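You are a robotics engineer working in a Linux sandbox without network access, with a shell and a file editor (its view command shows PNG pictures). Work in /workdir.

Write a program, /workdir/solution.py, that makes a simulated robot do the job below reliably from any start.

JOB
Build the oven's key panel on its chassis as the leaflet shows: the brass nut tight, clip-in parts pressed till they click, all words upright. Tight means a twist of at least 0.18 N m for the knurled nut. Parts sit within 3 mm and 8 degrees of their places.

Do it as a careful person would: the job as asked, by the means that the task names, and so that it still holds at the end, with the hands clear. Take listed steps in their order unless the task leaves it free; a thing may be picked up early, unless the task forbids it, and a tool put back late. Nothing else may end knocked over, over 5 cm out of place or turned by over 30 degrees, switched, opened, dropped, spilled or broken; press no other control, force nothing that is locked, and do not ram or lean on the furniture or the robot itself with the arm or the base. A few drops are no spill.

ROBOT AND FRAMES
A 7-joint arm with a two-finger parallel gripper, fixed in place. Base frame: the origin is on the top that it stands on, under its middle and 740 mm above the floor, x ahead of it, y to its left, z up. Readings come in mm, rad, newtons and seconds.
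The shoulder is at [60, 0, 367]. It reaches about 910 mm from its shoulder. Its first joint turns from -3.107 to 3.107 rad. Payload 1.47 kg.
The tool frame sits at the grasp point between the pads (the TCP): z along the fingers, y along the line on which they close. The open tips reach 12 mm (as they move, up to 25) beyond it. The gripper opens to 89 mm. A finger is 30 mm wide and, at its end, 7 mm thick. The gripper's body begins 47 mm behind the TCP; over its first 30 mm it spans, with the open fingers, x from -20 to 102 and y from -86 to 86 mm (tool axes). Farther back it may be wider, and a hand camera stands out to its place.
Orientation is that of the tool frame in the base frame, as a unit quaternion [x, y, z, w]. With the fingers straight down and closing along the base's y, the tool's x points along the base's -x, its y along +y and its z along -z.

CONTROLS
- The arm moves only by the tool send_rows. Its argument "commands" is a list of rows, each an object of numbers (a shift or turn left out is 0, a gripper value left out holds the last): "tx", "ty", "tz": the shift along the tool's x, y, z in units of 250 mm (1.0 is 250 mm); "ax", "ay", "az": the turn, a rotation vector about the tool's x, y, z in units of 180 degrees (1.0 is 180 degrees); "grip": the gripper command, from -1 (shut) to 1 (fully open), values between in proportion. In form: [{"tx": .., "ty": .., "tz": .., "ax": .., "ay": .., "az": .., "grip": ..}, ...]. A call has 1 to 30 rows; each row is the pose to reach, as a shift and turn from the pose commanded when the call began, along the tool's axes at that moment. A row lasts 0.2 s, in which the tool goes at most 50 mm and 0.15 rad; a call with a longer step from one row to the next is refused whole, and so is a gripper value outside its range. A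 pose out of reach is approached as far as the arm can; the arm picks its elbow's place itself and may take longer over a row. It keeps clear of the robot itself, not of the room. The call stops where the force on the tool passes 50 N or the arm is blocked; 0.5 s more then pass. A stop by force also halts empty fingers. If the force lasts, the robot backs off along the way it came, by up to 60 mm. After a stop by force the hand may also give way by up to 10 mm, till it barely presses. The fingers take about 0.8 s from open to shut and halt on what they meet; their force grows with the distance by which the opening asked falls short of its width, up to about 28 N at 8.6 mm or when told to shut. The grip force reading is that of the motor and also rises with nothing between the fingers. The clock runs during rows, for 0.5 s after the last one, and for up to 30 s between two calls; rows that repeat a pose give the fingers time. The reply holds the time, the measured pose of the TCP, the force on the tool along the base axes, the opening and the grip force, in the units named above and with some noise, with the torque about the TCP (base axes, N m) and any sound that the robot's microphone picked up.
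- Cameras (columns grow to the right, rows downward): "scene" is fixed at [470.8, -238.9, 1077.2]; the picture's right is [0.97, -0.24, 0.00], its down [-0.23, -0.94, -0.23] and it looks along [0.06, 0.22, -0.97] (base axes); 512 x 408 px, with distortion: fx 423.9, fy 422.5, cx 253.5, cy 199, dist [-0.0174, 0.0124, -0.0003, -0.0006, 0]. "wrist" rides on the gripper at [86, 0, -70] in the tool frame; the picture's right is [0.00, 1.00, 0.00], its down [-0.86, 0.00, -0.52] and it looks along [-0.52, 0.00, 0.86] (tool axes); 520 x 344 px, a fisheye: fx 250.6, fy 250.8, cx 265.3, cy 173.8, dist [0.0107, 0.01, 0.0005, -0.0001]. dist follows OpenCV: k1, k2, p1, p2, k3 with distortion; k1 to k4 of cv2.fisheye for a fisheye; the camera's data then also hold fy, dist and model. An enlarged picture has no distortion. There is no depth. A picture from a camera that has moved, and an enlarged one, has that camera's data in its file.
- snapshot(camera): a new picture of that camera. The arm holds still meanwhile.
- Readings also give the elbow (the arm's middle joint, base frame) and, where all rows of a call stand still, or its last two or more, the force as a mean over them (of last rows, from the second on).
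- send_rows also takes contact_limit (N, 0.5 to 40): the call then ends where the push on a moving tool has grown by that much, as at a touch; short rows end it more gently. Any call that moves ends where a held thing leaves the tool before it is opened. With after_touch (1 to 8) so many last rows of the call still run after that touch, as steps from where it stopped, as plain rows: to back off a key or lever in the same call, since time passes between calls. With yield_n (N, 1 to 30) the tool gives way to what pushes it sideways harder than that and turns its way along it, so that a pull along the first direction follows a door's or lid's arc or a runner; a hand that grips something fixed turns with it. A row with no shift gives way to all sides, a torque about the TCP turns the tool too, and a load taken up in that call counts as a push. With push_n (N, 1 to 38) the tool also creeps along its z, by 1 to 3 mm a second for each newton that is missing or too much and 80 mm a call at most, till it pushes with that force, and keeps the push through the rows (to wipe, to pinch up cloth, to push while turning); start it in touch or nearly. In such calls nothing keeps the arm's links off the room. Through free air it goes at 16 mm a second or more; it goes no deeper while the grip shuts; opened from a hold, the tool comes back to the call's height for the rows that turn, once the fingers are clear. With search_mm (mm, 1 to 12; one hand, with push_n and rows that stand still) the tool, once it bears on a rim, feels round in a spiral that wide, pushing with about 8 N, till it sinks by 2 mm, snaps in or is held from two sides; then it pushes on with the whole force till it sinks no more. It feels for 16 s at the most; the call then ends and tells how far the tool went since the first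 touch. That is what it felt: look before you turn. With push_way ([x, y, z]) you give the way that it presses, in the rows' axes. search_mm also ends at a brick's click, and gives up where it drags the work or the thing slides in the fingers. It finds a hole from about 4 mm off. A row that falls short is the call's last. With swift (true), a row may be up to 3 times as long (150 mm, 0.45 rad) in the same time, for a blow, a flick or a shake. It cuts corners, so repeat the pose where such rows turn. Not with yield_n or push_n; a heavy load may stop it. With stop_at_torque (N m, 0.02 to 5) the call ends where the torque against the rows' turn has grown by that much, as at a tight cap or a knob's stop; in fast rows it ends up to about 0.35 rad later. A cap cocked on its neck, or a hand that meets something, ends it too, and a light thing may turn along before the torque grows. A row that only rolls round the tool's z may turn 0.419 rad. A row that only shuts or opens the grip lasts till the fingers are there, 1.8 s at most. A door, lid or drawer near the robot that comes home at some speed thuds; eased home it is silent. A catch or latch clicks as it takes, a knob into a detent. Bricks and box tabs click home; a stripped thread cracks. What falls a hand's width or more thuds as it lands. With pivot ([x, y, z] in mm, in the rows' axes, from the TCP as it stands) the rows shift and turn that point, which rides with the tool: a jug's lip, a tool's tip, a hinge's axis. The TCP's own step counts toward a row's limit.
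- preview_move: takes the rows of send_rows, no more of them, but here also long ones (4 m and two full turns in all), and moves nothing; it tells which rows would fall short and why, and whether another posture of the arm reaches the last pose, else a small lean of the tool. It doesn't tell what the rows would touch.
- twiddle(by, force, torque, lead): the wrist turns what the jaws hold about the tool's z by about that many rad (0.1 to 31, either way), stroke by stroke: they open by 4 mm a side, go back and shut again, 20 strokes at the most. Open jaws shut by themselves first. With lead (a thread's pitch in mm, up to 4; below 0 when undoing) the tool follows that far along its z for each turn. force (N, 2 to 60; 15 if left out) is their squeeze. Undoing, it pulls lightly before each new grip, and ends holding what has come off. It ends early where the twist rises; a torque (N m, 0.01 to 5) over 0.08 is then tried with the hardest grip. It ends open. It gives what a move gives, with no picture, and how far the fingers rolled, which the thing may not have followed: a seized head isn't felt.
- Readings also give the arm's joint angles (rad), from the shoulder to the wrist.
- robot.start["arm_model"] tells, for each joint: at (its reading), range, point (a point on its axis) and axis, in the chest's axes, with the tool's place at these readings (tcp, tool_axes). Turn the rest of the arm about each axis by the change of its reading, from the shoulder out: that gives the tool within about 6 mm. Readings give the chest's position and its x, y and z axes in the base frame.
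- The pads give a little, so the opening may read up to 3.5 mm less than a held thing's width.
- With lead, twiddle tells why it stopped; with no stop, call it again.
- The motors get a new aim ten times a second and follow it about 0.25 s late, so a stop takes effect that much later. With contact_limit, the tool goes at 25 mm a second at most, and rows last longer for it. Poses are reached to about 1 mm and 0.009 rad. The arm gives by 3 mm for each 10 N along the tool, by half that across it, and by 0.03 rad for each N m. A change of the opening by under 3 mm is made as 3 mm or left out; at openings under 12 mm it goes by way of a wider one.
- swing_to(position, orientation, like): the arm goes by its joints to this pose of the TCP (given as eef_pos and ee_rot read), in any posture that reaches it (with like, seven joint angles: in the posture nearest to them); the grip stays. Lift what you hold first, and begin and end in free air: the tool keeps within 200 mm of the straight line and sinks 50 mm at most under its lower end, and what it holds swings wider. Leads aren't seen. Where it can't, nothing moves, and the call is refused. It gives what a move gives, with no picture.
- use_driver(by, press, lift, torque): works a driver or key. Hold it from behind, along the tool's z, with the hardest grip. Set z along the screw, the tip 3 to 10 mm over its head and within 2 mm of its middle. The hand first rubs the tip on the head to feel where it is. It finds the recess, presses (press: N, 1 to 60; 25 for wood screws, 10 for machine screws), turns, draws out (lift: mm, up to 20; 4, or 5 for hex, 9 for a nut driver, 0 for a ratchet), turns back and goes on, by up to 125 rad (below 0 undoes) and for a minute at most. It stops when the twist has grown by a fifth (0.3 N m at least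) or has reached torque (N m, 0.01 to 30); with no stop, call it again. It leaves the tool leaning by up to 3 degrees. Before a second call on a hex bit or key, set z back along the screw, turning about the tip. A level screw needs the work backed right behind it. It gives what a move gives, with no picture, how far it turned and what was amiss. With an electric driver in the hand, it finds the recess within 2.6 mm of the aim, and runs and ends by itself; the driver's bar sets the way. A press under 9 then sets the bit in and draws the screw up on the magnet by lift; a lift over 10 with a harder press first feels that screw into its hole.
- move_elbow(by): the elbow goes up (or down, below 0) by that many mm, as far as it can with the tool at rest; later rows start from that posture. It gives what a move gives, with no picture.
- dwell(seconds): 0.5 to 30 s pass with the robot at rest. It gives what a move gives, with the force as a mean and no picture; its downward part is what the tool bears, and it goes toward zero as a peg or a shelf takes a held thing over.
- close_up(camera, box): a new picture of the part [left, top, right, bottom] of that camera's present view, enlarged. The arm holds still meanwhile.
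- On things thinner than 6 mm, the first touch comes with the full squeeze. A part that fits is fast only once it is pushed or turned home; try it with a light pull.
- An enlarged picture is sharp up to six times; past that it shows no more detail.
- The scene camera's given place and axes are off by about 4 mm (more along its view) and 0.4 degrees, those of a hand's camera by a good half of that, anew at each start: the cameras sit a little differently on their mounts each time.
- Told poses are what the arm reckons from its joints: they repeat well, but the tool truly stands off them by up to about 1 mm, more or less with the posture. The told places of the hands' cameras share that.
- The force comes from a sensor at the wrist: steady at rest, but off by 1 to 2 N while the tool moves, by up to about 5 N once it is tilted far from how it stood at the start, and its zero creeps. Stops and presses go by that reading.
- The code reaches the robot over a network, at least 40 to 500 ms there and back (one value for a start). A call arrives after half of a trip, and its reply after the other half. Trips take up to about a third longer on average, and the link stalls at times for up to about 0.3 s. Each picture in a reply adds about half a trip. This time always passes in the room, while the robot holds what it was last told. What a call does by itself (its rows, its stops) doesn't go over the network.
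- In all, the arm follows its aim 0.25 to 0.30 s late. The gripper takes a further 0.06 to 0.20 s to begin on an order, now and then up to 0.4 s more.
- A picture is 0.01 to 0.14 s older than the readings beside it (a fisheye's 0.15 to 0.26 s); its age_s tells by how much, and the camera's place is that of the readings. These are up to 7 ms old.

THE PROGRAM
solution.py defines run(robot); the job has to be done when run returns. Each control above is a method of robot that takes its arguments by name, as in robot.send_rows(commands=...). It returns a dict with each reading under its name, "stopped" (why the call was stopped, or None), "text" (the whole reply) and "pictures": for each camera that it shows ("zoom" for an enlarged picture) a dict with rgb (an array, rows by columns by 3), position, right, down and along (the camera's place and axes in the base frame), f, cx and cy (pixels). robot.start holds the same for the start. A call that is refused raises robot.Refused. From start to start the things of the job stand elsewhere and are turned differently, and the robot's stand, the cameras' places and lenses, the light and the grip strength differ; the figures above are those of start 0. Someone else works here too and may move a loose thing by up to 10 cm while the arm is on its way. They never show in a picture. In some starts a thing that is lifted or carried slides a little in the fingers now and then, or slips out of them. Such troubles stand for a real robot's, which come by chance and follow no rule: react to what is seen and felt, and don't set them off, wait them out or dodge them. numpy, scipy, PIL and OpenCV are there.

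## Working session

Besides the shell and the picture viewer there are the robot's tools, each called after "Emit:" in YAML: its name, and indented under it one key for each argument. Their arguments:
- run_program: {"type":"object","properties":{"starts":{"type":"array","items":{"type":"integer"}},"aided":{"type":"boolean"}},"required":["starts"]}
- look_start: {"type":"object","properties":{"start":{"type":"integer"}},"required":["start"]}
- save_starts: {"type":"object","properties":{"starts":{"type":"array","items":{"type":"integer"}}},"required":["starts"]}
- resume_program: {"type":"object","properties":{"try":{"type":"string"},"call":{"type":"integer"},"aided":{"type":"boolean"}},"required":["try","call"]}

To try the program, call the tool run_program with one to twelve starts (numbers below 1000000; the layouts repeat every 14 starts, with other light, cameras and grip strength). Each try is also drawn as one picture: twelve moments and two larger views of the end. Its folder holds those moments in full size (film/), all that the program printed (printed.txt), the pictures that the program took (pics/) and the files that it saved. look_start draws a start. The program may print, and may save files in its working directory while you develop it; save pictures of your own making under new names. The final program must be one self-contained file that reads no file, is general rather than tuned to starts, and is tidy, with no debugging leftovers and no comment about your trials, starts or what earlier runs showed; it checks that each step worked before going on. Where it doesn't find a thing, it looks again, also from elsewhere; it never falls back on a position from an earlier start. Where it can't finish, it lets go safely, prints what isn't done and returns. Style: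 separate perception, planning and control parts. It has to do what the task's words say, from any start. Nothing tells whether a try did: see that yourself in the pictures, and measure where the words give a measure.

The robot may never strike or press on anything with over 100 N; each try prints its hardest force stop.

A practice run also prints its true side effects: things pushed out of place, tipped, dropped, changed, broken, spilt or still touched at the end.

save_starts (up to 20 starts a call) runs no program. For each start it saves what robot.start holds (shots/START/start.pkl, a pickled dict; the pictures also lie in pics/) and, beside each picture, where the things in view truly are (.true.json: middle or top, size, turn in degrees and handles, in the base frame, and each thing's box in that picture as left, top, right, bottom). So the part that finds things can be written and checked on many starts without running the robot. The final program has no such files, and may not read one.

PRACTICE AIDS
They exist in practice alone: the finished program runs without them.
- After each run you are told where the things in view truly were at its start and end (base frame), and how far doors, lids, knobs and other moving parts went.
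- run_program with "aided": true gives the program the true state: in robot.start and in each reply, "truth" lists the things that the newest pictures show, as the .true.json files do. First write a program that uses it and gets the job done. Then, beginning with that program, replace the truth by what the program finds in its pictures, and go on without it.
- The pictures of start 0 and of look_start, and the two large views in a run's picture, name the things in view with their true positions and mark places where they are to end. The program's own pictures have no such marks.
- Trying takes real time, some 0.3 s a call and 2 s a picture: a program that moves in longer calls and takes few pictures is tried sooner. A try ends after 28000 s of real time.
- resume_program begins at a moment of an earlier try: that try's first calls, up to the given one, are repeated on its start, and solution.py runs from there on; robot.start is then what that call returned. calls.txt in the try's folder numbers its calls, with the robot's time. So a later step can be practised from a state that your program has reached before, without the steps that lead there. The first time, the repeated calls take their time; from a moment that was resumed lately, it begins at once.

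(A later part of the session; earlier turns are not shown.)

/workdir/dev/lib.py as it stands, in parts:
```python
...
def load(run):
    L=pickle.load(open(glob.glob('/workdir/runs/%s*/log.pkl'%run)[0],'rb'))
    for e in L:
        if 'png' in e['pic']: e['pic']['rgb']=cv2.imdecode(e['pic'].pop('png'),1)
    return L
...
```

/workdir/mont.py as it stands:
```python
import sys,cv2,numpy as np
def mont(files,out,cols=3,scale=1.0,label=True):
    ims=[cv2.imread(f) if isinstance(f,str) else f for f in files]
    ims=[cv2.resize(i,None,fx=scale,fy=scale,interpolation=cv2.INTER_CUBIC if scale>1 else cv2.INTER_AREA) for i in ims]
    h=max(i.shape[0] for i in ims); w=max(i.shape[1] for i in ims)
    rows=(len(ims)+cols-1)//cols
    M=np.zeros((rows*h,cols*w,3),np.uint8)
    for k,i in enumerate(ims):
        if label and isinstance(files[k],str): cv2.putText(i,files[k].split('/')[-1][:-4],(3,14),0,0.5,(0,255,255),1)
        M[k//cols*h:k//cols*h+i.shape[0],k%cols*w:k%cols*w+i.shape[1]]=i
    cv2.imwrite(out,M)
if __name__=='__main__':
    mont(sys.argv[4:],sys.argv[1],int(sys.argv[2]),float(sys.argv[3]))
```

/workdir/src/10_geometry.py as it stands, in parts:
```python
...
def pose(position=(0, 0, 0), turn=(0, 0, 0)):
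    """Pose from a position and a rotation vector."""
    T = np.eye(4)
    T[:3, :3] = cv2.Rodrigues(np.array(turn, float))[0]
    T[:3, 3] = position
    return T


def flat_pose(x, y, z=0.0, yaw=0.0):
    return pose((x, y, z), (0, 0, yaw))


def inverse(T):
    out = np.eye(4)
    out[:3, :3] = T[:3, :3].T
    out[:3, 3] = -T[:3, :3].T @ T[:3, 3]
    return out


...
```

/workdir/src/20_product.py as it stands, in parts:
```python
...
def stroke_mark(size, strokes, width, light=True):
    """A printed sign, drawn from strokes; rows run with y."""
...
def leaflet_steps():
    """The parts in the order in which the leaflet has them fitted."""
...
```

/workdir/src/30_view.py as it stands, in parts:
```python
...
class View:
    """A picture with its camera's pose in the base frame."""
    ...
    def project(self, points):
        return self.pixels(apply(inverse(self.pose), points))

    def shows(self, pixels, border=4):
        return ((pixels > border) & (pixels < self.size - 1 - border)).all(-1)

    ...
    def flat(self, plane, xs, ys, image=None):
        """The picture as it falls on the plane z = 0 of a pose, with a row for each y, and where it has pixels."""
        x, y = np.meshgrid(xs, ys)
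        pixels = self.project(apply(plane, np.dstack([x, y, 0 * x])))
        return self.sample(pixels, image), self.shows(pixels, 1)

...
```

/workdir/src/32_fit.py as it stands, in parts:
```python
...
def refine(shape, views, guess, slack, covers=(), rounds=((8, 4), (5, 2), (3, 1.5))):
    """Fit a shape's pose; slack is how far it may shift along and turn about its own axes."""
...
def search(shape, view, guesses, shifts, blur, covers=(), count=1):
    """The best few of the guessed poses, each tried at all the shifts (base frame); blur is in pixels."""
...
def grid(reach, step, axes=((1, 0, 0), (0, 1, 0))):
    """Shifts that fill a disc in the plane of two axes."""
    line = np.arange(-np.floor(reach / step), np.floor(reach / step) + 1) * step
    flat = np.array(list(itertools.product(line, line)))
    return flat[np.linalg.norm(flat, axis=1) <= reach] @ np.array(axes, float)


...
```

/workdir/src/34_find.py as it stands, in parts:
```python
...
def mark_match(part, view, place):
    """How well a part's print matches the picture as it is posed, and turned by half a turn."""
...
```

```bash
cd /workdir && cat src/34_find.py src/50_kinematics.py src/70_arm.py
```

```text
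ON_TABLE = (4, 4, 0.5, 0.002, 0.002, 0.08)


def find_chassis(shape, view):
    """The chassis in a wide view, found by its dark plate between two strips of wood."""
    xs, ys = np.arange(250, 800, 3.0), np.arange(-520, 480, 3.0)
    flat, shown = view.flat(flat_pose(0, 0, 13), xs, ys)
    warmth = (flat[..., 0] - flat[..., 2]) / (flat.sum(2) + 60) * shown
    x, y = np.meshgrid(*[np.arange(-53, 54) * 3.0] * 2)
    best = []
    for yaw in np.radians(np.arange(-90, 90, 5)):
        across, along = np.abs(x * np.cos(yaw) + y * np.sin(yaw)), np.abs(y * np.cos(yaw) - x * np.sin(yaw))
        strips = (across > 50) & (across < 69) & (along < 138)
        others = (across < 85) & (along < 152) & ~strips
        match = cv2.filter2D(warmth, -1, strips / strips.sum() - others / others.sum())
        row, column = np.unravel_index(np.argmax(match), match.shape)
        best.append((match[row, column], xs[column], ys[row], yaw))
    _, x, y, yaw = max(best)
    fits = []
    for flip in (0, np.pi):
        guesses = [flat_pose(x, y, PLATE_HEIGHT, yaw + flip + turn) for turn in np.radians(np.arange(-6, 7, 1.5))]
        for guess in search(shape, view, guesses, grid(80, 2.0), 1.0, count=4):
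            fits.append(refine(shape, [view], guess, ON_TABLE, rounds=((3, 2), (2, 1))))
    return max(fits, key=lambda fit: fit.score * fit.seen)


def find_sheet(sheet, view, chassis, covers):
    """The leaflet or the key card, which lean back on the table behind the chassis."""
    shape, middle, reach, angle = sheet
    x, y, _ = apply(chassis, (*middle, 0))
    turns = yaw_of(chassis) + np.radians(np.arange(-angle, angle + 1, 3))
    rough = search(shape, view, [flat_pose(x, y, 0, turn) @ SHEET_LEAN for turn in turns], grid(reach, 6), 2.5, covers, 6)
    fits = []
    for guess in rough:
        guesses = [flat_pose(*guess[:3, 3], yaw_of(guess) + turn) @ SHEET_LEAN for turn in np.radians(np.arange(-3, 4))]
        guess = search(shape, view, guesses, grid(10, 2), 1.0, covers)[0]
        fits.append(refine(shape, [view], guess, (3, 2, 2, 0.02, 0.02, 0.01), covers, ((3, 2), (2, 1.5))))
    return max(fits, key=lambda fit: fit.score * min(2 * fit.seen, 1))


def silhouette(view, shape, place, grow=0.0):
    """The pixels that a shape's blocks cover."""
    mask = np.zeros(view.rgb.shape[:2], np.uint8)
    camera = inverse(view.pose) @ place
    for block in shape.blocks:
        sides = [np.linspace(block[k] - grow, block[k + 3] + grow, 7) for k in range(3)]
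        points = apply(camera, list(itertools.product(*sides)))
        points = points[points[:, 2] > 0.2 * np.linalg.norm(points, axis=1)]
        if len(points) > 2:
            cv2.fillConvexPoly(mask, cv2.convexHull(view.pixels(points).astype(np.int32)), 1)
    return mask


def table_colour(view, chassis):
    """The table's colour beside the chassis."""
    flat, shown = view.flat(chassis @ pose((0, 0, -PLATE_HEIGHT)), np.arange(85, 300, 3.0), np.arange(-130, 130, 3.0))
    return np.median(flat[shown], axis=0)


def colour_miss(part, view, place, table):
    """How far the colour of a part's top is from its own, given that light and glare vary."""
    pixels = view.project(apply(place, part.body.outline(-1.9, part.body.deck, 1.5)))
    pixels = pixels[view.shows(pixels)]
    if len(pixels) < 6:
        return 1.0
    seen = np.median(view.sample(pixels), axis=0) / table
    gain, glare = (values.reshape(-1, 1) for values in np.meshgrid(np.geomspace(0.35, 2.6, 30), np.linspace(0, 2, 41)))
    miss = np.minimum(np.hypot(gain * part.colour, glare), 250 / table) - seen
    return float(np.min(2.5 * np.linalg.norm(miss, axis=1) / (seen.mean() + 0.5)
                        + 0.25 * np.log(gain[:, 0]) ** 2 + 0.18 * glare[:, 0]))


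def mark_match(part, view, place):
    """How well a part's print matches the picture as it is posed, and turned by half a turn."""
    rows, columns = part.mark.shape
    xs, ys = ((np.arange(count + 8) - (count + 7) / 2) / MARK_SCALE for count in (columns, rows))
    flat = view.flat(place @ pose((0, 0, part.body.size[2])), xs, ys)[0].mean(2)
    flat -= cv2.GaussianBlur(flat, (0, 0), 3 * MARK_SCALE)
    mark = cv2.GaussianBlur(part.mark, (0, 0), 0.3 * MARK_SCALE)
    mark -= cv2.GaussianBlur(mark, (0, 0), 3 * MARK_SCALE)
    return [float(cv2.matchTemplate(np.ascontiguousarray(image), mark, cv2.TM_CCOEFF_NORMED).max())
            for image in (flat, flat[::-1, ::-1])]


@dataclass
class Sighting:
    part: Part
    pose: np.ndarray
    quality: float    # about 0.7 for a good sight of the right part, under 0.35 for a wrong one
    legible: bool     # its print, if it has one, was read


def judge(part, view, fit, table):
    """Whether a fitted shape is this part, with its pose turned the way its print reads."""
    quality = fit.score * min(1.0, fit.seen / 0.8) - 0.6 * max(colour_miss(part, view, fit.pose, table) - 0.12, 0)
    if part.mark is None:
        return Sighting(part, fit.pose, quality, True)
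    upright, turned = mark_match(part, view, fit.pose)
    place = fit.pose if upright >= turned or not part.worded else fit.pose @ flat_pose(0, 0, 0, np.pi)
    legible = max(upright, turned) > 0.6 and (abs(upright - turned) > 0.15 or not part.worded)
    return Sighting(part, place, quality + 0.3 * (min(max(upright, turned), 0.7) - 0.6), legible)


def disc(radius):
    return cv2.getStructuringElement(cv2.MORPH_ELLIPSE, (2 * radius + 1,) * 2)


def things_on_table(view, xs, ys, table, covers):
    """A map of what stands out from the table, less the known things and the floor beyond its edge."""
    plane = flat_pose(0, 0, 8)
    known = sum(silhouette(view, shape, place, 1.0) for shape, place in covers).astype(np.float32)
    flat, shown = view.flat(plane, xs, ys, cv2.GaussianBlur(view.rgb, (0, 0), 1.0))
    known = (view.flat(plane, xs, ys, known)[0] > 0) | ~shown
    sharp = np.linalg.norm(view.flat(plane, xs, ys, view.grain(0.5))[0], axis=2)
    light = (flat / table).mean(2)
    tint = np.linalg.norm(flat / table - light[..., None], axis=2) / (light + 0.1)
    bare = (tint < 0.12) & (light > 0.55) & (sharp < 0.25) & ~known
    coarse = cv2.morphologyEx((bare | known)[::3, ::3].astype(np.uint8), cv2.MORPH_CLOSE, disc(15))
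    within = cv2.resize(coarse, None, fx=3, fy=3, interpolation=cv2.INTER_NEAREST)[:len(ys), :len(xs)] > 0
    things = cv2.morphologyEx((within & ~bare & ~known).astype(np.uint8), cv2.MORPH_CLOSE, disc(2))
    return ndimage.binary_fill_holes(things) & ~known


def find_parts(view, parts, table, covers, region):
    """All that the view shows of these parts, standing on the table within a region (x0, y0, x1, y1)."""
    xs, ys = np.arange(region[0], region[2], 1.0), np.arange(region[1], region[3], 1.0)
    things = things_on_table(view, xs, ys, table, covers).astype(np.uint8)
    sightings = []
    for body in sorted({part.body for part in parts}, key=lambda body: -body.size[0] * body.size[1]):
        room = cv2.distanceTransform(things, cv2.DIST_L2, 5) > 0.3 * body.size[1]
        labels, count = ndimage.label(room)
        step = 1 if body.size[0] < 15 else 2
        turns = [0.0] if body.round else np.arange(0, np.pi, min(5.0 / body.size[0], 0.2))
        for label in range(1, count + 1):
            rows, columns = np.nonzero(labels[::step, ::step] == label)
            if not 0 < len(rows) < 8000:
                continue
            spots = np.c_[xs[::step][columns], ys[::step][rows], 0 * rows]
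            middle = spots.mean(0)
            guesses = [flat_pose(*middle, turn) for turn in turns]
            for guess in search(body.shape, view, guesses, spots - middle, step, covers, 2 + len(rows) * step ** 2 // 500):
                fit = refine(body.shape, [view], guess, ON_TABLE, covers, ((4, 2), (3, 1.5), (2, 1)))
                seen = [judge(part, view, fit, table) for part in parts if part.body is body]
                sightings += [sighting for sighting in seen if sighting.quality > 0.25]
                if max(sighting.quality for sighting in seen) > 0.52 and body.size[0] > 30:
                    outline = apply(fit.pose, body.outline(-1.0))[:, :2] - region[:2]
                    cv2.fillConvexPoly(things, cv2.convexHull(outline.astype(np.int32)), 0)
    return sightings


def overlap(one, other):
    """Whether two sightings claim the same piece of table."""
    def reaches_into(a, b):
        local = apply(inverse(b.pose) @ a.pose, np.r_[a.part.body.outline(-3.0), [(0, 0, 0)]])[:, :2]
        half = np.array(b.part.body.size[:2]) / 2
        return (np.linalg.norm(local, axis=1) < half[0] if b.part.body.round else (np.abs(local) < half).all(1)).any()
    return reaches_into(one, other) or reaches_into(other, one)


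def assign(sightings, parts):
    """One sighting for each part, the surest first; a small thing inside a large one is part of that."""
    rank = lambda sighting: sighting.quality + 0.1 * np.log(sighting.part.body.size[0] / 20) + 0.1 * sighting.legible
    chosen = {}
    for sighting in sorted(sightings, key=rank, reverse=True):
        if sighting.part in parts and sighting.part not in chosen and not any(overlap(sighting, other) for other in chosen.values()):
            chosen[sighting.part] = sighting
    return chosen


# =============================================================================
# Planning: what the arm reaches, what the hand would meet, and how to take a part
# =============================================================================

class Kinematics:
    """The arm's joints, from the model that the robot gives at the start."""

    FREE = [0, 1, 3, 4, 5, 6]    # the third joint stays at zero, which keeps the elbow up

    def __init__(self, start):
        model = start["arm_model"]
        chest = pose(start["chest position"])
        chest[:3, :3] = np.transpose(start["chest axes"])
        self.zero, self.limits = np.array(model["at"]), np.array(model["range"])
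        self.points, self.axes = apply(chest, model["point"]), unit(model["axis"]) @ chest[:3, :3].T
        self.tool = pose(apply(chest, model["tcp"]))
        self.tool[:3, :3] = chest[:3, :3] @ Rotation.from_matrix(np.transpose(model["tool_axes"])).as_matrix()

    def forward(self, joints):
        """Tool poses, joint points and joint axes for rows of joint angles."""
        T = np.tile(np.eye(4), (len(joints), 1, 1))
        points, axes = [], []
        for point, axis, angle in zip(self.points, self.axes, (joints - self.zero).T):
            points.append(T[:, :3, :3] @ point + T[:, :3, 3])
            axes.append(T[:, :3, :3] @ axis)
            step = np.tile(np.eye(4), (len(joints), 1, 1))
            step[:, :3, :3] = Rotation.from_rotvec(angle[:, None] * axis).as_matrix()
            step[:, :3, 3] = point - step[:, :3, :3] @ point
            T = T @ step
        return T @ self.tool, np.stack(points, 1), np.stack(axes, 1)

    def solve(self, goals):
        """Joint angles for tool poses, and whether each is reached with something to spare."""
        goals = np.reshape(goals, (-1, 4, 4))
        wrist = goals[:, :3, 3] - 200 * goals[:, :3, 2] - self.points[0]
        joints = np.tile([0.0, 0.4, 0.0, 2.0, 0.0, 0.8, 0.0], (len(goals), 1))
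        joints[:, 0] = np.arctan2(wrist[:, 1], wrist[:, 0])
        joints[:, 6] = wrap(joints[:, 0] - np.arctan2(goals[:, 1, 1], goals[:, 0, 1]) + np.pi / 2)
        for _ in range(30):
            tools, points, axes = self.forward(joints)
            turn = Rotation.from_matrix(goals[:, :3, :3] @ tools[:, :3, :3].transpose(0, 2, 1)).as_rotvec()
            miss = np.c_[goals[:, :3, 3] - tools[:, :3, 3], 300 * turn]
            if np.abs(miss).max() < 0.05:
                break
            slopes = np.concatenate([np.cross(axes, tools[:, None, :3, 3] - points), 300 * axes], 2)[:, self.FREE]
            step = np.linalg.solve(slopes @ slopes.transpose(0, 2, 1) + 100 * np.eye(6), slopes @ miss[..., None])[..., 0]
            joints[:, self.FREE] += step / np.maximum(np.abs(step).max(1, keepdims=True) / 0.5, 1)
        joints[:, 6] = wrap(joints[:, 6])
        shoulder, elbow, wrist = points[:, 1], points[:, 3], points[:, 5]
        length = lambda v: np.linalg.norm(v, axis=1)
        spare = length(elbow - shoulder) + length(wrist - elbow) - length(wrist - shoulder)
        within = ((joints > self.limits[:, 0] + 0.08) & (joints < self.limits[:, 1] - 0.08)).all(1)
        return joints, within & (length(miss) < 1.0) & (spare > 8)


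# =============================================================================
# Control: the arm
# =============================================================================

class Setback(Exception):
    """A step did not go as planned; it may be tried again."""


class Arm:
    """The robot's controls, with a record of the commanded pose that rows start from."""

    def __init__(self, robot):
        self.robot, self.reading = robot, robot.start
        self.kinematics = Kinematics(robot.start)
        self.aim = self.tool
        self.lens = View(robot.start["pictures"]["wrist"])
        self.mount = inverse(self.tool) @ self.lens.told
        self.correction = np.eye(4)
        self.heard = ""

    @property
    def tool(self):
        return pose(self.reading["eef_pos"], Rotation.from_quat(self.reading["ee_rot"]).as_rotvec())

    @property
    def opening(self):
        return self.reading["opening"]

    @property
    def force(self):
        return np.array(self.reading.get("mean force", self.reading["wrist_force"]))

    def call(self, control, **arguments):
        try:
            reply = getattr(self.robot, control)(**arguments)
        except self.robot.Refused as refusal:
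            raise Setback(f"{control} was refused: {refusal}") from None
        if "eef_pos" in reply:
            self.reading = reply
        self.heard += " ".join(re.findall(r"click|thud|crack", reply["text"])) + " "
        return reply

    def rows(self, goal, step=45.0, hold=0):
        """Rows that lead in a straight line from the commanded pose to the goal, and stay there."""
        change = inverse(self.aim) @ goal
        shift, turn = change[:3, 3], turn_of(change)
        count = int(max(1, np.ceil(np.linalg.norm(shift) / step), np.ceil(np.linalg.norm(turn) / 0.14)))
        shares = np.minimum(np.arange(1, count + hold + 1) / count, 1.0)
        return [dict(zip(("tx", "ty", "tz", "ax", "ay", "az"), (np.r_[shift / 250, turn / np.pi] * share).tolist()))
                for share in shares]

    def move(self, goal=None, opening=None, step=45.0, hold=0, **options):
        """Go in a straight line; returns whether the goal was reached without a stop."""
        goal = self.aim if goal is None else goal
        rows = self.rows(goal, step, hold)
        if len(rows) > 30:
            change = inverse(self.aim) @ goal
            halfway = self.aim @ pose(change[:3, 3] / 2, turn_of(change) / 2)
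            return self.move(halfway, opening, step, **options) and self.move(goal, opening, step, hold, **options)
        if opening is not None:
            rows = [dict(row, grip=float(np.clip(2 * opening / FULL_OPENING - 1, -1, 1))) for row in rows]
        reply = self.call("send_rows", commands=rows, **options)
        arrived = not reply["stopped"] and "out of reach" not in reply["text"]
        self.aim = goal if arrived and "push_n" not in options else self.tool
        return arrived

    def swing(self, goal, joints):
        reply = self.call("swing_to", position=goal[:3, 3].tolist(), like=joints.tolist(),
                          orientation=Rotation.from_matrix(goal[:3, :3]).as_quat().tolist())
        self.aim = self.tool if reply["stopped"] else goal
        if reply["stopped"]:
            raise Setback(f"the arm was stopped on its way: {reply['stopped']}")

    def rest(self, seconds=0.5):
        self.call("dwell", seconds=seconds)

    def look(self, points=None):
        """A picture from the hand camera: the whole view, or an enlargement that holds these points."""
        if points is None:
            return View(self.call("snapshot", camera="wrist")["pictures"]["wrist"], self.correction)
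        pixels = self.lens.pixels(apply(inverse(self.tool @ self.mount @ self.correction), points))
        middle, half = (pixels.max(0) + pixels.min(0)) / 2, np.maximum(np.ptp(pixels, axis=0) / 2, 40)
        middle = np.clip(middle, 20, self.lens.size - 20)
        box = np.r_[np.maximum(middle - half, 0), np.minimum(middle + half, self.lens.size - 1)]
        reply = self.call("close_up", camera="wrist", box=[int(value) for value in np.round(box)])
        return View(reply["pictures"]["zoom"], self.correction)
```

```bash
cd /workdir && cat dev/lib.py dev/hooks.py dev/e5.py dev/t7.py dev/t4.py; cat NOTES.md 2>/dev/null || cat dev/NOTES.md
```

```text
import glob,pickle,sys
for f in sorted(glob.glob('/workdir/src/*.py')): exec(compile(open(f).read(),f,'exec'))
np.set_printoptions(precision=2,suppress=True,linewidth=170)
sys.path.insert(0,'/workdir')
from mont import mont
def load(run):
    L=pickle.load(open(glob.glob('/workdir/runs/%s*/log.pkl'%run)[0],'rb'))
    for e in L:
        if 'png' in e['pic']: e['pic']['rgb']=cv2.imdecode(e['pic'].pop('png'),1)
    return L
def draw(view,edges,in_cam,scale=1,trust=None,im=None):
    if im is None: im=cv2.resize(view.rgb[:,:,::-1].astype('u1'),None,fx=scale,fy=scale,interpolation=cv2.INTER_CUBIC)
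    m,s,n=view.edge_pixels(edges,in_cam)
    for k,(a,b) in enumerate(zip(m-s*.6,m+s*.6)):
        if np.abs(a).max()>5000: continue
        c=(0,255,0) if edges.outline[k] else (255,255,0)
        if trust is not None and trust[k]<0.3: c=(0,0,255)
        cv2.line(im,tuple(int(x) for x in ((a+.5)*scale-.5)*16),tuple(int(x) for x in ((b+.5)*scale-.5)*16),c,1,cv2.LINE_AA,4)
    return im
def bundle(views,build,x0,sig,incam,rounds=((14,8),(10,4),(6,2),(4,1.2),(3,1.0),(3,1.0)),hide=None):
    """x: dict of params. build(x)->Shape; incam(x,i)->pose of shape in camera i"""
    keys=list(x0); v0=np.array([x0[k] for k in keys],float); v=v0.copy(); sg=np.array([sig.get(k,sig.get('*')) for k in keys])
    D=lambda v: dict(zip(keys,v))
    for reach,spread in rounds:
        x=D(v); sh=build(x); ms=[]
        for i,vw in enumerate(views):
            T=incam(x,i); e=sh.seen_from(inverse(T)[:3,3],cull=False); keep=(e.weight>0)&vw.shows(vw.pixels(apply(T,e.points)))
            if hide is not None: keep&=~hide(i,apply(T,e.points))
            ms.append((Matches(vw,e.pick(keep),T,reach),keep))
        def miss(x,sh,only=None):
            out=[]
            for i,(m,keep) in enumerate(ms):
                T=incam(x,i)
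                out.append(m.misses(T,None if sh is None else sh.seen_from(inverse(T)[:3,3],cull=False).points[keep]))
            return np.concatenate(out)
        r0=miss(x,None); J=np.zeros((len(r0),len(v)))
        for j,k in enumerate(keys):
            d=v.copy(); d[j]+=1e-3; x1=D(d)
            J[:,j]=(miss(x1,build(x1) if not k.startswith('_') else None)-r0)/1e-3
        dv=np.zeros(len(v)); off=np.concatenate([m.offset for m,_ in ms]); st=np.concatenate([m.strength for m,_ in ms]); wt=np.concatenate([m.edges.weight for m,_ in ms])
        for it in range(8):
            gap=off-(r0+J@dv)[:,None]; clear=st**2/(st**2+.15**2); close=1/(1+(gap/spread)**2)**2
            b=np.argmax(np.sqrt(st)*clear*close,1)[:,None]; tk=lambda a:np.take_along_axis(a,b,1)[:,0]
            w=tk(clear*close)*wt/0.5**2
            H=J.T@(J*w[:,None])+np.diag(1/sg**2); dv=np.linalg.solve(H,J.T@(w*(tk(off)-r0))-(v-v0)/sg**2)
        v=v+dv; g=tk(off)-r0-J@dv
        print('reach',reach,'rms %.2f'%np.sqrt((w*g**2).sum()/w.sum()),'inl %.2f'%((w*.25).sum()/wt.sum()))
    return D(v),dict(zip(keys,np.sqrt(np.diag(np.linalg.inv(H)))))

# ---- dev hooks ----
import pickle,time
np.set_printoptions(precision=2,suppress=True,linewidth=200)
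_tr=open('trace.txt','w')
def say(*a): print(*a,file=_tr,flush=True)
LOG=[]; TRUTH={}; VERB=[True]
_SKIP=('time','eef_pos','ee_rot','wrist_force','ft_torque','opening','grasp_force','joint angles','elbow','chest position','chest axes',"joints allow a turn about the tool's z of",'mean force','truth')
def note_truth(r):
    for t in r.get('truth') or []:
        key=t['name']
        if key=='coil spring':
            for k in ('spring0','spring1'):
                if k not in TRUTH or np.hypot(*(np.array(TRUTH[k]['centre'][:2])-t['centre'][:2]))<5: key=k;break
        TRUTH[key]=t
_call=Arm.call
NCALL=[0]
def _logged(self,control,**a):
    NCALL[0]+=1
    r=_call(self,control,**a); note_truth(r)
    if r.get('pictures'):
        p=list(r['pictures'].values())[0]
        LOG.append(dict(n=NCALL[0],pic=p,tool=self.tool,o=self.opening,truth=r.get('truth'),corr=self.correction.copy(),tag=TAG[0]))
        if VERB[0]: say('%3d %s #%d %s'%(NCALL[0],control,len(LOG)-1,TAG[0]))
    elif VERB[0] and 'eef_pos' in r:
        extra=[l for l in r['text'].split('\n') if l.split(':')[0] not in _SKIP]
        say('%3d %-9s t=%.1f p=%s F=%s T=%s o=%.1f g=%.0f %s %s'%(NCALL[0],control,r['time'],r['eef_pos'],r.get('mean force',r['wrist_force']),r['ft_torque'],r['opening'],r['grasp_force'],{k:v for k,v in a.items() if k not in('commands','position','orientation','like')} or '',extra or ''))
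    return r
Arm.call=_logged
TAG=['']
def dump():
    for e in LOG:
        p=e['pic']
        if 'rgb' in p: e['pic']=dict({k:v for k,v in p.items() if k!='rgb'},png=cv2.imencode('.png',np.asarray(p['rgb']))[1])
    pickle.dump(LOG,open('log.pkl','wb'))
def run(robot):
    a=Arm(robot); note_truth(robot.start)
    def go(T):
        j,ok=a.kinematics.solve(T); say(j,ok); a.swing(T,j[0]); say('   real joints',a.reading['joint angles'])
    def cam_at(p,yaw,pitch):
        T=tool_pose((0,0,0),yaw,np.radians(pitch)); return shifted(T,np.array(p)-apply(T,a.mount[:3,3]))
    try:
        a.move(shifted(a.aim,(0,0,80)),opening=89)
        go(cam_at((600,-20,480),0,12)); a.rest(); TAG[0]='over'; v=a.look()
        xs,ys=np.meshgrid(np.arange(300,800,2.),np.arange(-450,330,2.)); im=v.sample(v.project(np.stack([xs,ys,0*xs+13],-1)))
        r,g,b=im.transpose(2,0,1)+1
        m=ndimage.binary_opening((r/b>1.9)&(r/g>1.25)&(r/g<1.75)&(r>60),iterations=2); lab,n=ndimage.label(ndimage.binary_dilation(m,iterations=8))
        big=[k+1 for k in range(n) if (m&(lab==k+1)).sum()>250]; m&=np.isin(lab,big)
        cx,cy=(xs[m].min()+xs[m].max())/2,(ys[m].min()+ys[m].max())/2; say('chassis',cx,cy)
        for camx,x0,x1,pitch in ((330,60,340,0),(420,270,550,15),(640,480,760,15),(800,690,970,20)):
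            go(cam_at((camx,cy,450),0,pitch)); a.rest()
            for y0,y1 in ((-270,30),(-10,290)):
                TAG[0]='tile'; a.look(np.array([(x,cy+y,0) for x in (x0,x1) for y in (y0,y1)]))
            TAG[0]='wide'; a.look()
        go(cam_at((cx+100,cy+60,450),np.radians(90),35)); a.rest(); TAG[0]='leaf'; a.look()
    finally:
        LOG[0]['all']=TRUTH; dump()
exec(open('/workdir/dev/lib.py').read())
import time
NAMES={'scale ring':'scale ring','coil spring':'spring','display board':'display board','display cover':'display cover','switch board':'switch board','key frame':'key frame','thaw key cap':'blue cap','power key cap':'orange cap','timer key cap':'yellow cap','minus key cap':'white cap','plate key cap':'purple cap','plus key cap':'black cap','round beeper':'beeper','knurled nut':'knurled nut','timer knob':'timer knob','stop key cap':'STOP key','start key cap':'START key'}
parts=leaflet_steps(); SC=pickle.load(open('/workdir/dev/scenes.pkl','rb')); ch=chassis_shape(); ims=[]; Q={}
for d,(C,S) in list(SC.items()):
    if len(sys.argv)>1 and not re.search(sys.argv[1],d): continue
    L=load(d); t=time.time(); table=table_colour(View(L[0]['pic']),C)
    truth=[x for e in L for x in e['truth'] or []]
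    covers=[(ch,C),(ROBOT_STAND,np.eye(4))]+[(s[0],T) for s,T in zip(SHEETS,S)]
    sights=[]
    for e in L:
        if e['tag']!='tile': continue
        v=View(e['pic']); c=np.array([[0,0,1],[519,0,1],[0,519,1],[519,519,1.]]); c[:,:2]=(c[:,:2]-v.centre)/v.focal; r=c@v.pose[:3,:3].T; g=v.pose[:3,3]-r*v.pose[2,3]/r[:,2:]
        reg=np.r_[g.min(0)[:2],g.max(0)[:2]]
        sights+=find_parts(v,parts,table,covers,reg)
        if len(sys.argv)>1:
            xs,ys=np.arange(reg[0],reg[2],1.0),np.arange(reg[1],reg[3],1.0); im=v.flat(flat_pose(0,0,8),xs,ys)[0]; im[things_on_table(v,xs,ys,table,covers),0]+=70; ims.append(im.clip(0,255).astype('u1')[::-1,:,::-1])
    A=assign(sights,parts); msg=[]
    for p in parts:
        if p not in A: msg.append('MISSING '+p.name); continue
        s=A[p]; tr=[x for x in truth if NAMES[x['name']] in p.name]; Q.setdefault(p.name,[]).append(s.quality)
        if not s.legible: msg.append('illegible %s %.2f'%(p.name,s.quality))
        if tr:
            x=min(tr,key=lambda x:np.hypot(*(x['centre'][:2]-s.pose[:2,3]))); err=np.hypot(*(x['centre'][:2]-s.pose[:2,3])); ea=0 if p.body.round else np.degrees(wrap(np.radians(x['yaw'])-yaw_of(s.pose),2*np.pi if p.worded else np.pi))
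            if err>8 or abs(ea)>4: msg.append('WRONG %s %.0f %.0f q%.2f'%(p.name,err,ea,s.quality))
    stray=[s for s in sights if not any(overlap(s,o) for o in A.values())]
    print(d[-7:],'%.1fs'%(time.time()-t),table,msg,'stray',[(s.part.name,round(s.quality,2),s.pose[:2,3].round()) for s in sorted(stray,key=lambda s:-s.quality)[:1]])
print({k:(round(min(v),2),round(np.median(v),2)) for k,v in Q.items()}.__repr__().replace('np.float64',''))
if ims: mont(ims,'/workdir/v/a.png',4,.9)
exec(open('/workdir/dev/lib.py').read())
import time
ch=chassis_shape(); ims=[]; out={}
for d in sorted(glob.glob('/workdir/runs/01[01]_*')):
    L=load(d.split('/')[-1]); V=[View(e['pic']) for e in L]; t=time.time()
    f=find_chassis(ch,V[0]); t1=time.time()-t
    g=refine(ch,[V[4],V[5]],f.pose,ON_TABLE,rounds=((14,8),(8,4),(4,2),(3,1.5)))
    v=V[13]; im=None; S=[]
    for sh in SHEETS:
        s=find_sheet(sh,v,g.pose,[]); S.append(s); T=inverse(v.pose)@s.pose; im=draw(v,edges_in_sight(sh[0],s.pose,v)[0],T,im=im)
    print(d[-7:],f.pose[:2,3],'%.1f %.2f %.2f'%(np.degrees(yaw_of(g.pose)),f.score,g.score),*['%s %.0f %.0f %.2f'%(apply(inverse(g.pose),s.pose[:3,3]),np.degrees(yaw_of(s.pose)),np.degrees(np.arcsin(s.pose[2,1])),s.score) for s in S],'%.1f %.1f'%(t1,time.time()-t))
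    ims.append(im); out[d.split('/')[-1]]=(g.pose,[s.pose for s in S])
pickle.dump(out,open('/workdir/dev/scenes.pkl','wb'))
mont(ims,'v/a.png',4,.9)
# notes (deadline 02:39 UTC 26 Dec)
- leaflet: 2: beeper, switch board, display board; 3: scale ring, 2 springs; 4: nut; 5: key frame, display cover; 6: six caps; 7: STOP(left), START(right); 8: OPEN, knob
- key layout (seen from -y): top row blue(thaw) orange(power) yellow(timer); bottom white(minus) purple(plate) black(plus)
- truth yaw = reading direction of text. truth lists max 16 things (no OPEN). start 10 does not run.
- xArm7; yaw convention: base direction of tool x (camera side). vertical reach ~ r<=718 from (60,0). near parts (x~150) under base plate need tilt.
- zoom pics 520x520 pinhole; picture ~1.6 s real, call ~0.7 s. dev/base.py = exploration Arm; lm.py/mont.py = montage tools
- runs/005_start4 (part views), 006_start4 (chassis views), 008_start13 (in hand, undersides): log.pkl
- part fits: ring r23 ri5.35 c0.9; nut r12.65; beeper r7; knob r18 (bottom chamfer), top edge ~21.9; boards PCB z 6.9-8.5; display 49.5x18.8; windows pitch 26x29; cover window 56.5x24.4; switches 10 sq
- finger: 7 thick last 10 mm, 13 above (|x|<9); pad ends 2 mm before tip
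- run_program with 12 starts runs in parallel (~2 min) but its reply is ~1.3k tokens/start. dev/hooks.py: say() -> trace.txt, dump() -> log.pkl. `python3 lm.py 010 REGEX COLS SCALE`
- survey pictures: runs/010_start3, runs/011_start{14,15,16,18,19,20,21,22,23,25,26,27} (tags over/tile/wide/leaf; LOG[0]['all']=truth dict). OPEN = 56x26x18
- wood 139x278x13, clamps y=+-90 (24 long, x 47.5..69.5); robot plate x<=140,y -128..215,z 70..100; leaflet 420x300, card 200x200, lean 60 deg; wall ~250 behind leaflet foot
```

View /workdir/start0/pics/000_scene.png

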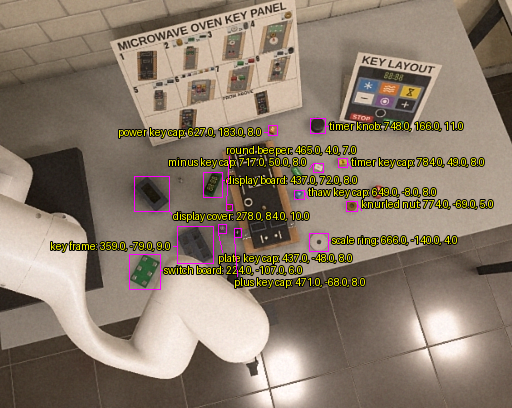

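```bash
cd /workdir && ls runs v; ls runs/00[1-4]*/ | head -50; cat lm.py mont.py
```

```text
runs:
002_start1
003_start0
004_start0
005_start4
006_start4
007_start9
008_start13
009_start4
010_start3
011_start14
011_start15
011_start16
011_start18
011_start19
011_start20
011_start21
011_start22
011_start23
011_start25
011_start26
011_start27

v:
a.png
b.png
sc.png
wr.png
runs/002_start1/:
pics

runs/003_start0/:
calls.txt
chassis.png
film
film.png
layout.png
leaf_0.png
leaf_1.png
leaf_2.png
leaf_3.png
leaf_4.png
leaf_5.png
leaf_6.png
leaf_7.png
leaf_8.png
leaf_9.png
leaf_all.png
pics
printed.txt
solution.py

runs/004_start0/:
calls.txt
film
film.png
log.pkl
pics
printed.txt
solution.py
import sys,re
exec(open('/workdir/dev/lib.py').read())
L=load(sys.argv[1])
pat=sys.argv[2]; cols=int(sys.argv[3]); sc=float(sys.argv[4])
ims=[]
for i,e in enumerate(L):
    if re.search(pat,'#%d %s'%(i,e['tag'])):
        im=e['pic']['rgb'][:,:,::-1].copy(); cv2.putText(im,'%d %s'%(i,e['tag']),(3,16),0,0.55,(0,255,255),1); ims.append(im)
print(len(ims)); mont(ims,sys.argv[5] if len(sys.argv)>5 else 'v/a.png',cols,sc)
import sys,cv2,numpy as np
def mont(files,out,cols=3,scale=1.0,label=True):
    ims=[cv2.imread(f) if isinstance(f,str) else f for f in files]
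    ims=[cv2.resize(i,None,fx=scale,fy=scale,interpolation=cv2.INTER_CUBIC if scale>1 else cv2.INTER_AREA) for i in ims]
    h=max(i.shape[0] for i in ims); w=max(i.shape[1] for i in ims)
    rows=(len(ims)+cols-1)//cols
    M=np.zeros((rows*h,cols*w,3),np.uint8)
    for k,i in enumerate(ims):
        if label and isinstance(files[k],str): cv2.putText(i,files[k].split('/')[-1][:-4],(3,14),0,0.5,(0,255,255),1)
        M[k//cols*h:k//cols*h+i.shape[0],k%cols*w:k%cols*w+i.shape[1]]=i
    cv2.imwrite(out,M)
if __name__=='__main__':
    mont(sys.argv[4:],sys.argv[1],int(sys.argv[2]),float(sys.argv[3]))
```

View /workdir/runs/003_start0/leaf_all.png

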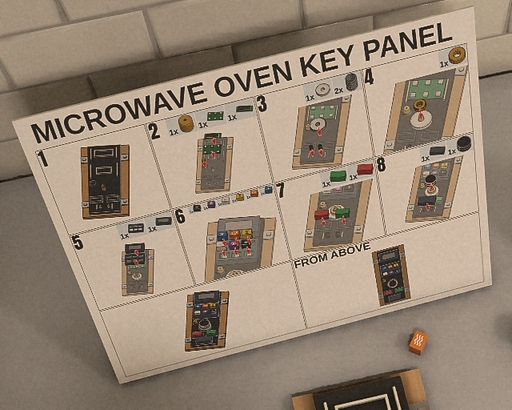

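View /workdir/runs/003_start0/chassis.png

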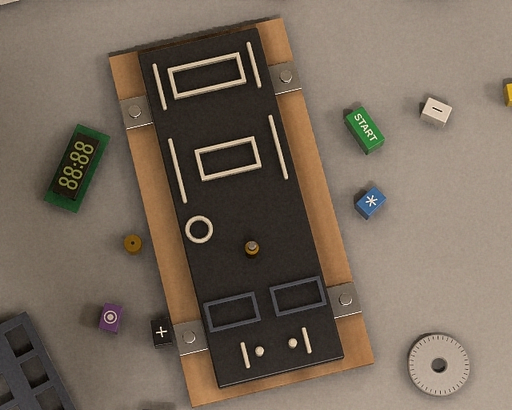

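```bash
cd /workdir && cat > dev/t8.py <<'E'
exec(open('/workdir/dev/lib.py').read())
L=load('011_start14')
for e in L[1:5]:
    v=View(e['pic']); print(e['tag'],(inverse(e['tool'])@v.told)[:3].ravel(),v.centre,v.focal,v.size)
parts=leaflet_steps(); org=[p for p in parts if 'orange' in p.name][0]
SC=pickle.load(open('/workdir/dev/scenes.pkl','rb')); ims=[]
along=np.linspace(-5.7,5.7,25)
for d in list(SC)[:8]:
    L=load(d); t=L[0]['all']['power key cap']
    for e in L:
        v=View(e['pic'])
        if e['tag']=='tile' and v.shows(v.project(np.array(t['centre'],float)),30):
            g=flat_pose(*t['centre'][:2],0,np.radians(t['yaw'])); g=search(org.body.shape,v,[g],grid(7,1),1)[0]
            f=refine(org.body.shape,[v],g,ON_TABLE,(),((4,2),(3,1.5),(2,1))); out=[]
            for sg,k,dy in ((1,1.26,2.8),(-1,1.26,2.8),(-1,1.15,2.8),(-1,1.35,2.8),(-1,1.26,3.1),(1,1.26,3.1)):
                org.mark=stroke_mark((15,10),[np.c_[along,y+sg*.7*np.sin(along*k)] for y in (-dy,0,dy)],1.1); out.append(max(mark_match(org,v,f.pose)))
            print(d,round(f.score,2),np.array(out)); ims.append(v.flat(f.pose@pose((0,0,16)),np.arange(-11,11,.1),np.arange(8,-8,-.1))[0].astype('u1')[:,:,::-1]); break
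mont(ims,'v/a.png',4,1)
for d in SC:
    A=load(d)[0]['all']; print(d[-7:],SC[d][0][:2,3].round(),[(k[:9],v['centre'][:2],round(v['yaw'])) for k,v in A.items() if np.hypot(v['centre'][0]-60,v['centre'][1])>745 or np.hypot(v['centre'][0]-60,v['centre'][1])<170])
E
python3 dev/t8.py
```

```text
tile [  0.    -0.86  -0.52  85.56   1.     0.     0.     0.37  -0.    -0.52   0.86 -71.17] [ 49.7 494.2] [644.6 644.6] [520 520]
tile [  0.    -0.86  -0.52  85.56   1.     0.     0.     0.37  -0.    -0.52   0.86 -71.17] [503.6 496.8] [640.6 640.6] [520 520]
wide [  0.    -0.86  -0.52  85.56   1.     0.     0.     0.37  -0.    -0.52   0.86 -71.17] [265.3 173.8] [250.6 250.8] [520 344]
tile [  0.    -0.86  -0.52  85.9    1.     0.     0.     0.52  -0.    -0.52   0.86 -71.09] [ 51.6 482.2] [673.7 673.7] [520 520]Traceback (most recent call last):
  File "/workdir/dev/t8.py", line 9, in <module>
    L=load(d); t=L[0]['all']['power key cap']
                 ~~~~^^^^^^^
KeyError: 'all'
```

View /workdir/v/a.png

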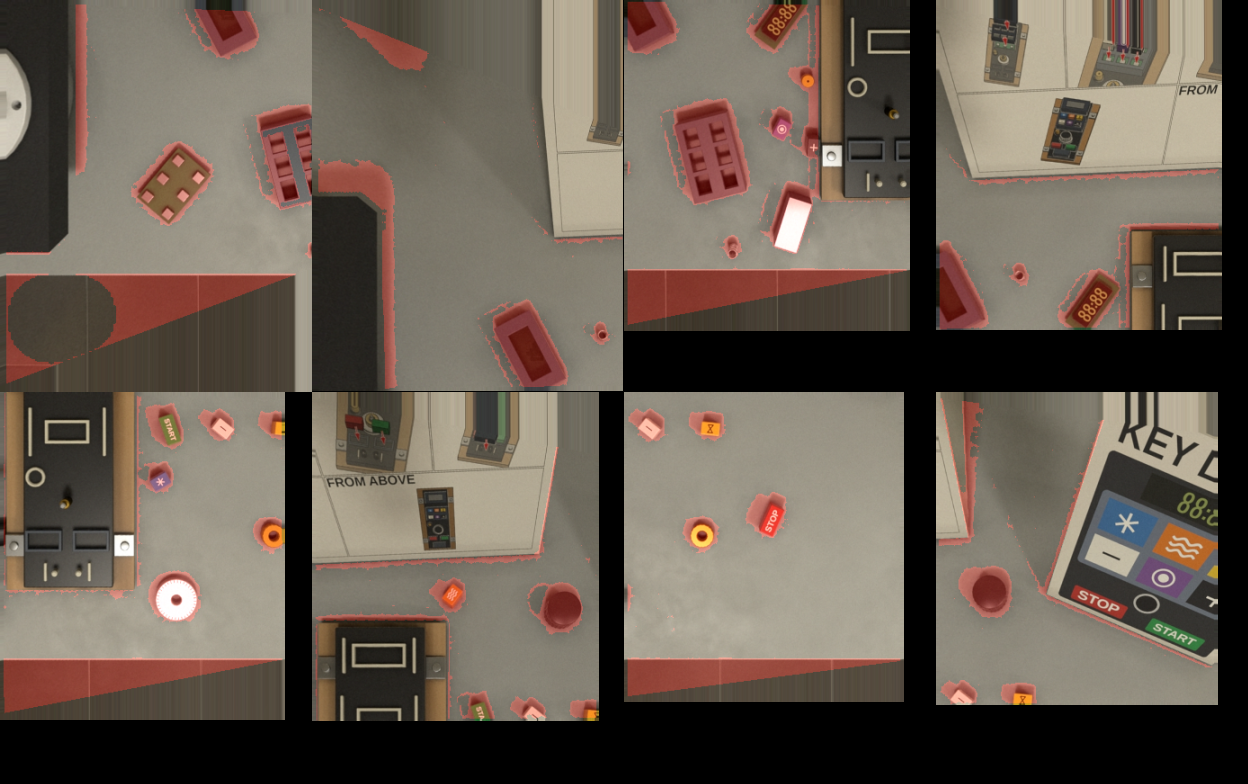

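```bash
cd /workdir && sed -i "s/for d in list(SC)\[:8\]:/for d in list(SC)[1:9]:/; s/^for d in SC:/for d in list(SC)[1:]:/" dev/t8.py && cat >> dev/t8.py <<'E'
ims=[]
for d in SC:
    best=None
    for e in load(d):
        v=View(e['pic']); im,sh=v.flat(SC[d][1][1],np.arange(-100,100,1.),np.arange(170,0,-1.)); s=sh[30:130].mean()*(1.2 if e['tag']=='tile' else 1)
        if best is None or s>best[0]: best=(s,im*sh[...,None])
    ims.append(best[1].astype('u1')[:,:,::-1])
mont(ims,'v/b.png',7,.9)
E
python3 dev/t8.py
```

```text
tile [  0.    -0.86  -0.52  85.56   1.     0.     0.     0.37  -0.    -0.52   0.86 -71.17] [ 49.7 494.2] [644.6 644.6] [520 520]
tile [  0.    -0.86  -0.52  85.56   1.     0.     0.     0.37  -0.    -0.52   0.86 -71.17] [503.6 496.8] [640.6 640.6] [520 520]
wide [  0.    -0.86  -0.52  85.56   1.     0.     0.     0.37  -0.    -0.52   0.86 -71.17] [265.3 173.8] [250.6 250.8] [520 344]
tile [  0.    -0.86  -0.52  85.9    1.     0.     0.     0.52  -0.    -0.52   0.86 -71.09] [ 51.6 482.2] [673.7 673.7] [520 520]
011_start14 0.86 [0.34 0.81 0.93 0.7  0.75 0.31]
011_start15 0.67 [0.3  0.31 0.33 0.3  0.34 0.28]
011_start16 0.88 [0.27 0.8  0.93 0.67 0.72 0.25]
011_start18 0.78 [0.41 0.83 0.92 0.73 0.76 0.37]
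011_start19 0.49 [0.29 0.29 0.28 0.29 0.27 0.27]
011_start20 0.95 [0.28 0.77 0.92 0.64 0.72 0.27]
011_start21 0.7 [0.25 0.78 0.91 0.65 0.72 0.23]
011_start22 0.9 [0.35 0.79 0.92 0.66 0.74 0.32]
start14 [552.  12.] [('stop key ', [851.0, -51.0], 66)]
start15 [452. 114.] [('knurled n', [788.0, 257.0], 88)]
start16 [501.  63.] [('key frame', [192.0, -24.0], 30)]
start18 [500.  14.] [('key frame', [220.0, 39.0], 97), ('timer key', [847.0, 3.0], -72), ('plate key', [800.0, -138.0], -73)]
start19 [452.  15.] [('timer kno', [841.0, -149.0], 105), ('spring1', [157.0, -139.0], -148)]
start20 [503. 117.] [('spring1', [173.0, 48.0], -152), ('power key', [804.0, 299.0], -93), ('plate key', [804.0, 206.0], -155)]
start21 [496.  61.] [('key frame', [174.0, -46.0], 6)]
start22 [548.  62.] [('scale rin', [861.0, 30.0], 84), ('minus key', [822.0, 127.0], -17)]
start23 [548. 110.] [('minus key', [813.0, 27.0], 88), ('plate key', [772.0, 301.0], 168), ('knurled n', [821.0, 167.0], -43)]
start25 [ 449. -185.] [('scale rin', [853.0, -190.0], 0), ('thaw key ', [784.0, -299.0], -22), ('knurled n', [791.0, -248.0], -97)]
start26 [502. 113.] [('scale rin', [867.0, 112.0], -121), ('key frame', [211.0, -45.0], -77), ('plate key', [750.0, 290.0], -132), ('round bee', [151.0, 29.0], -157)]
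start27 [551.  62.] [('spring0', [181.0, 13.0], -69), ('minus key', [878.0, 32.0], -31), ('plate key', [811.0, 33.0], -106), ('knurled n', [843.0, 179.0], -66), ('stop key ', [819.0, 129.0], -178)]
```

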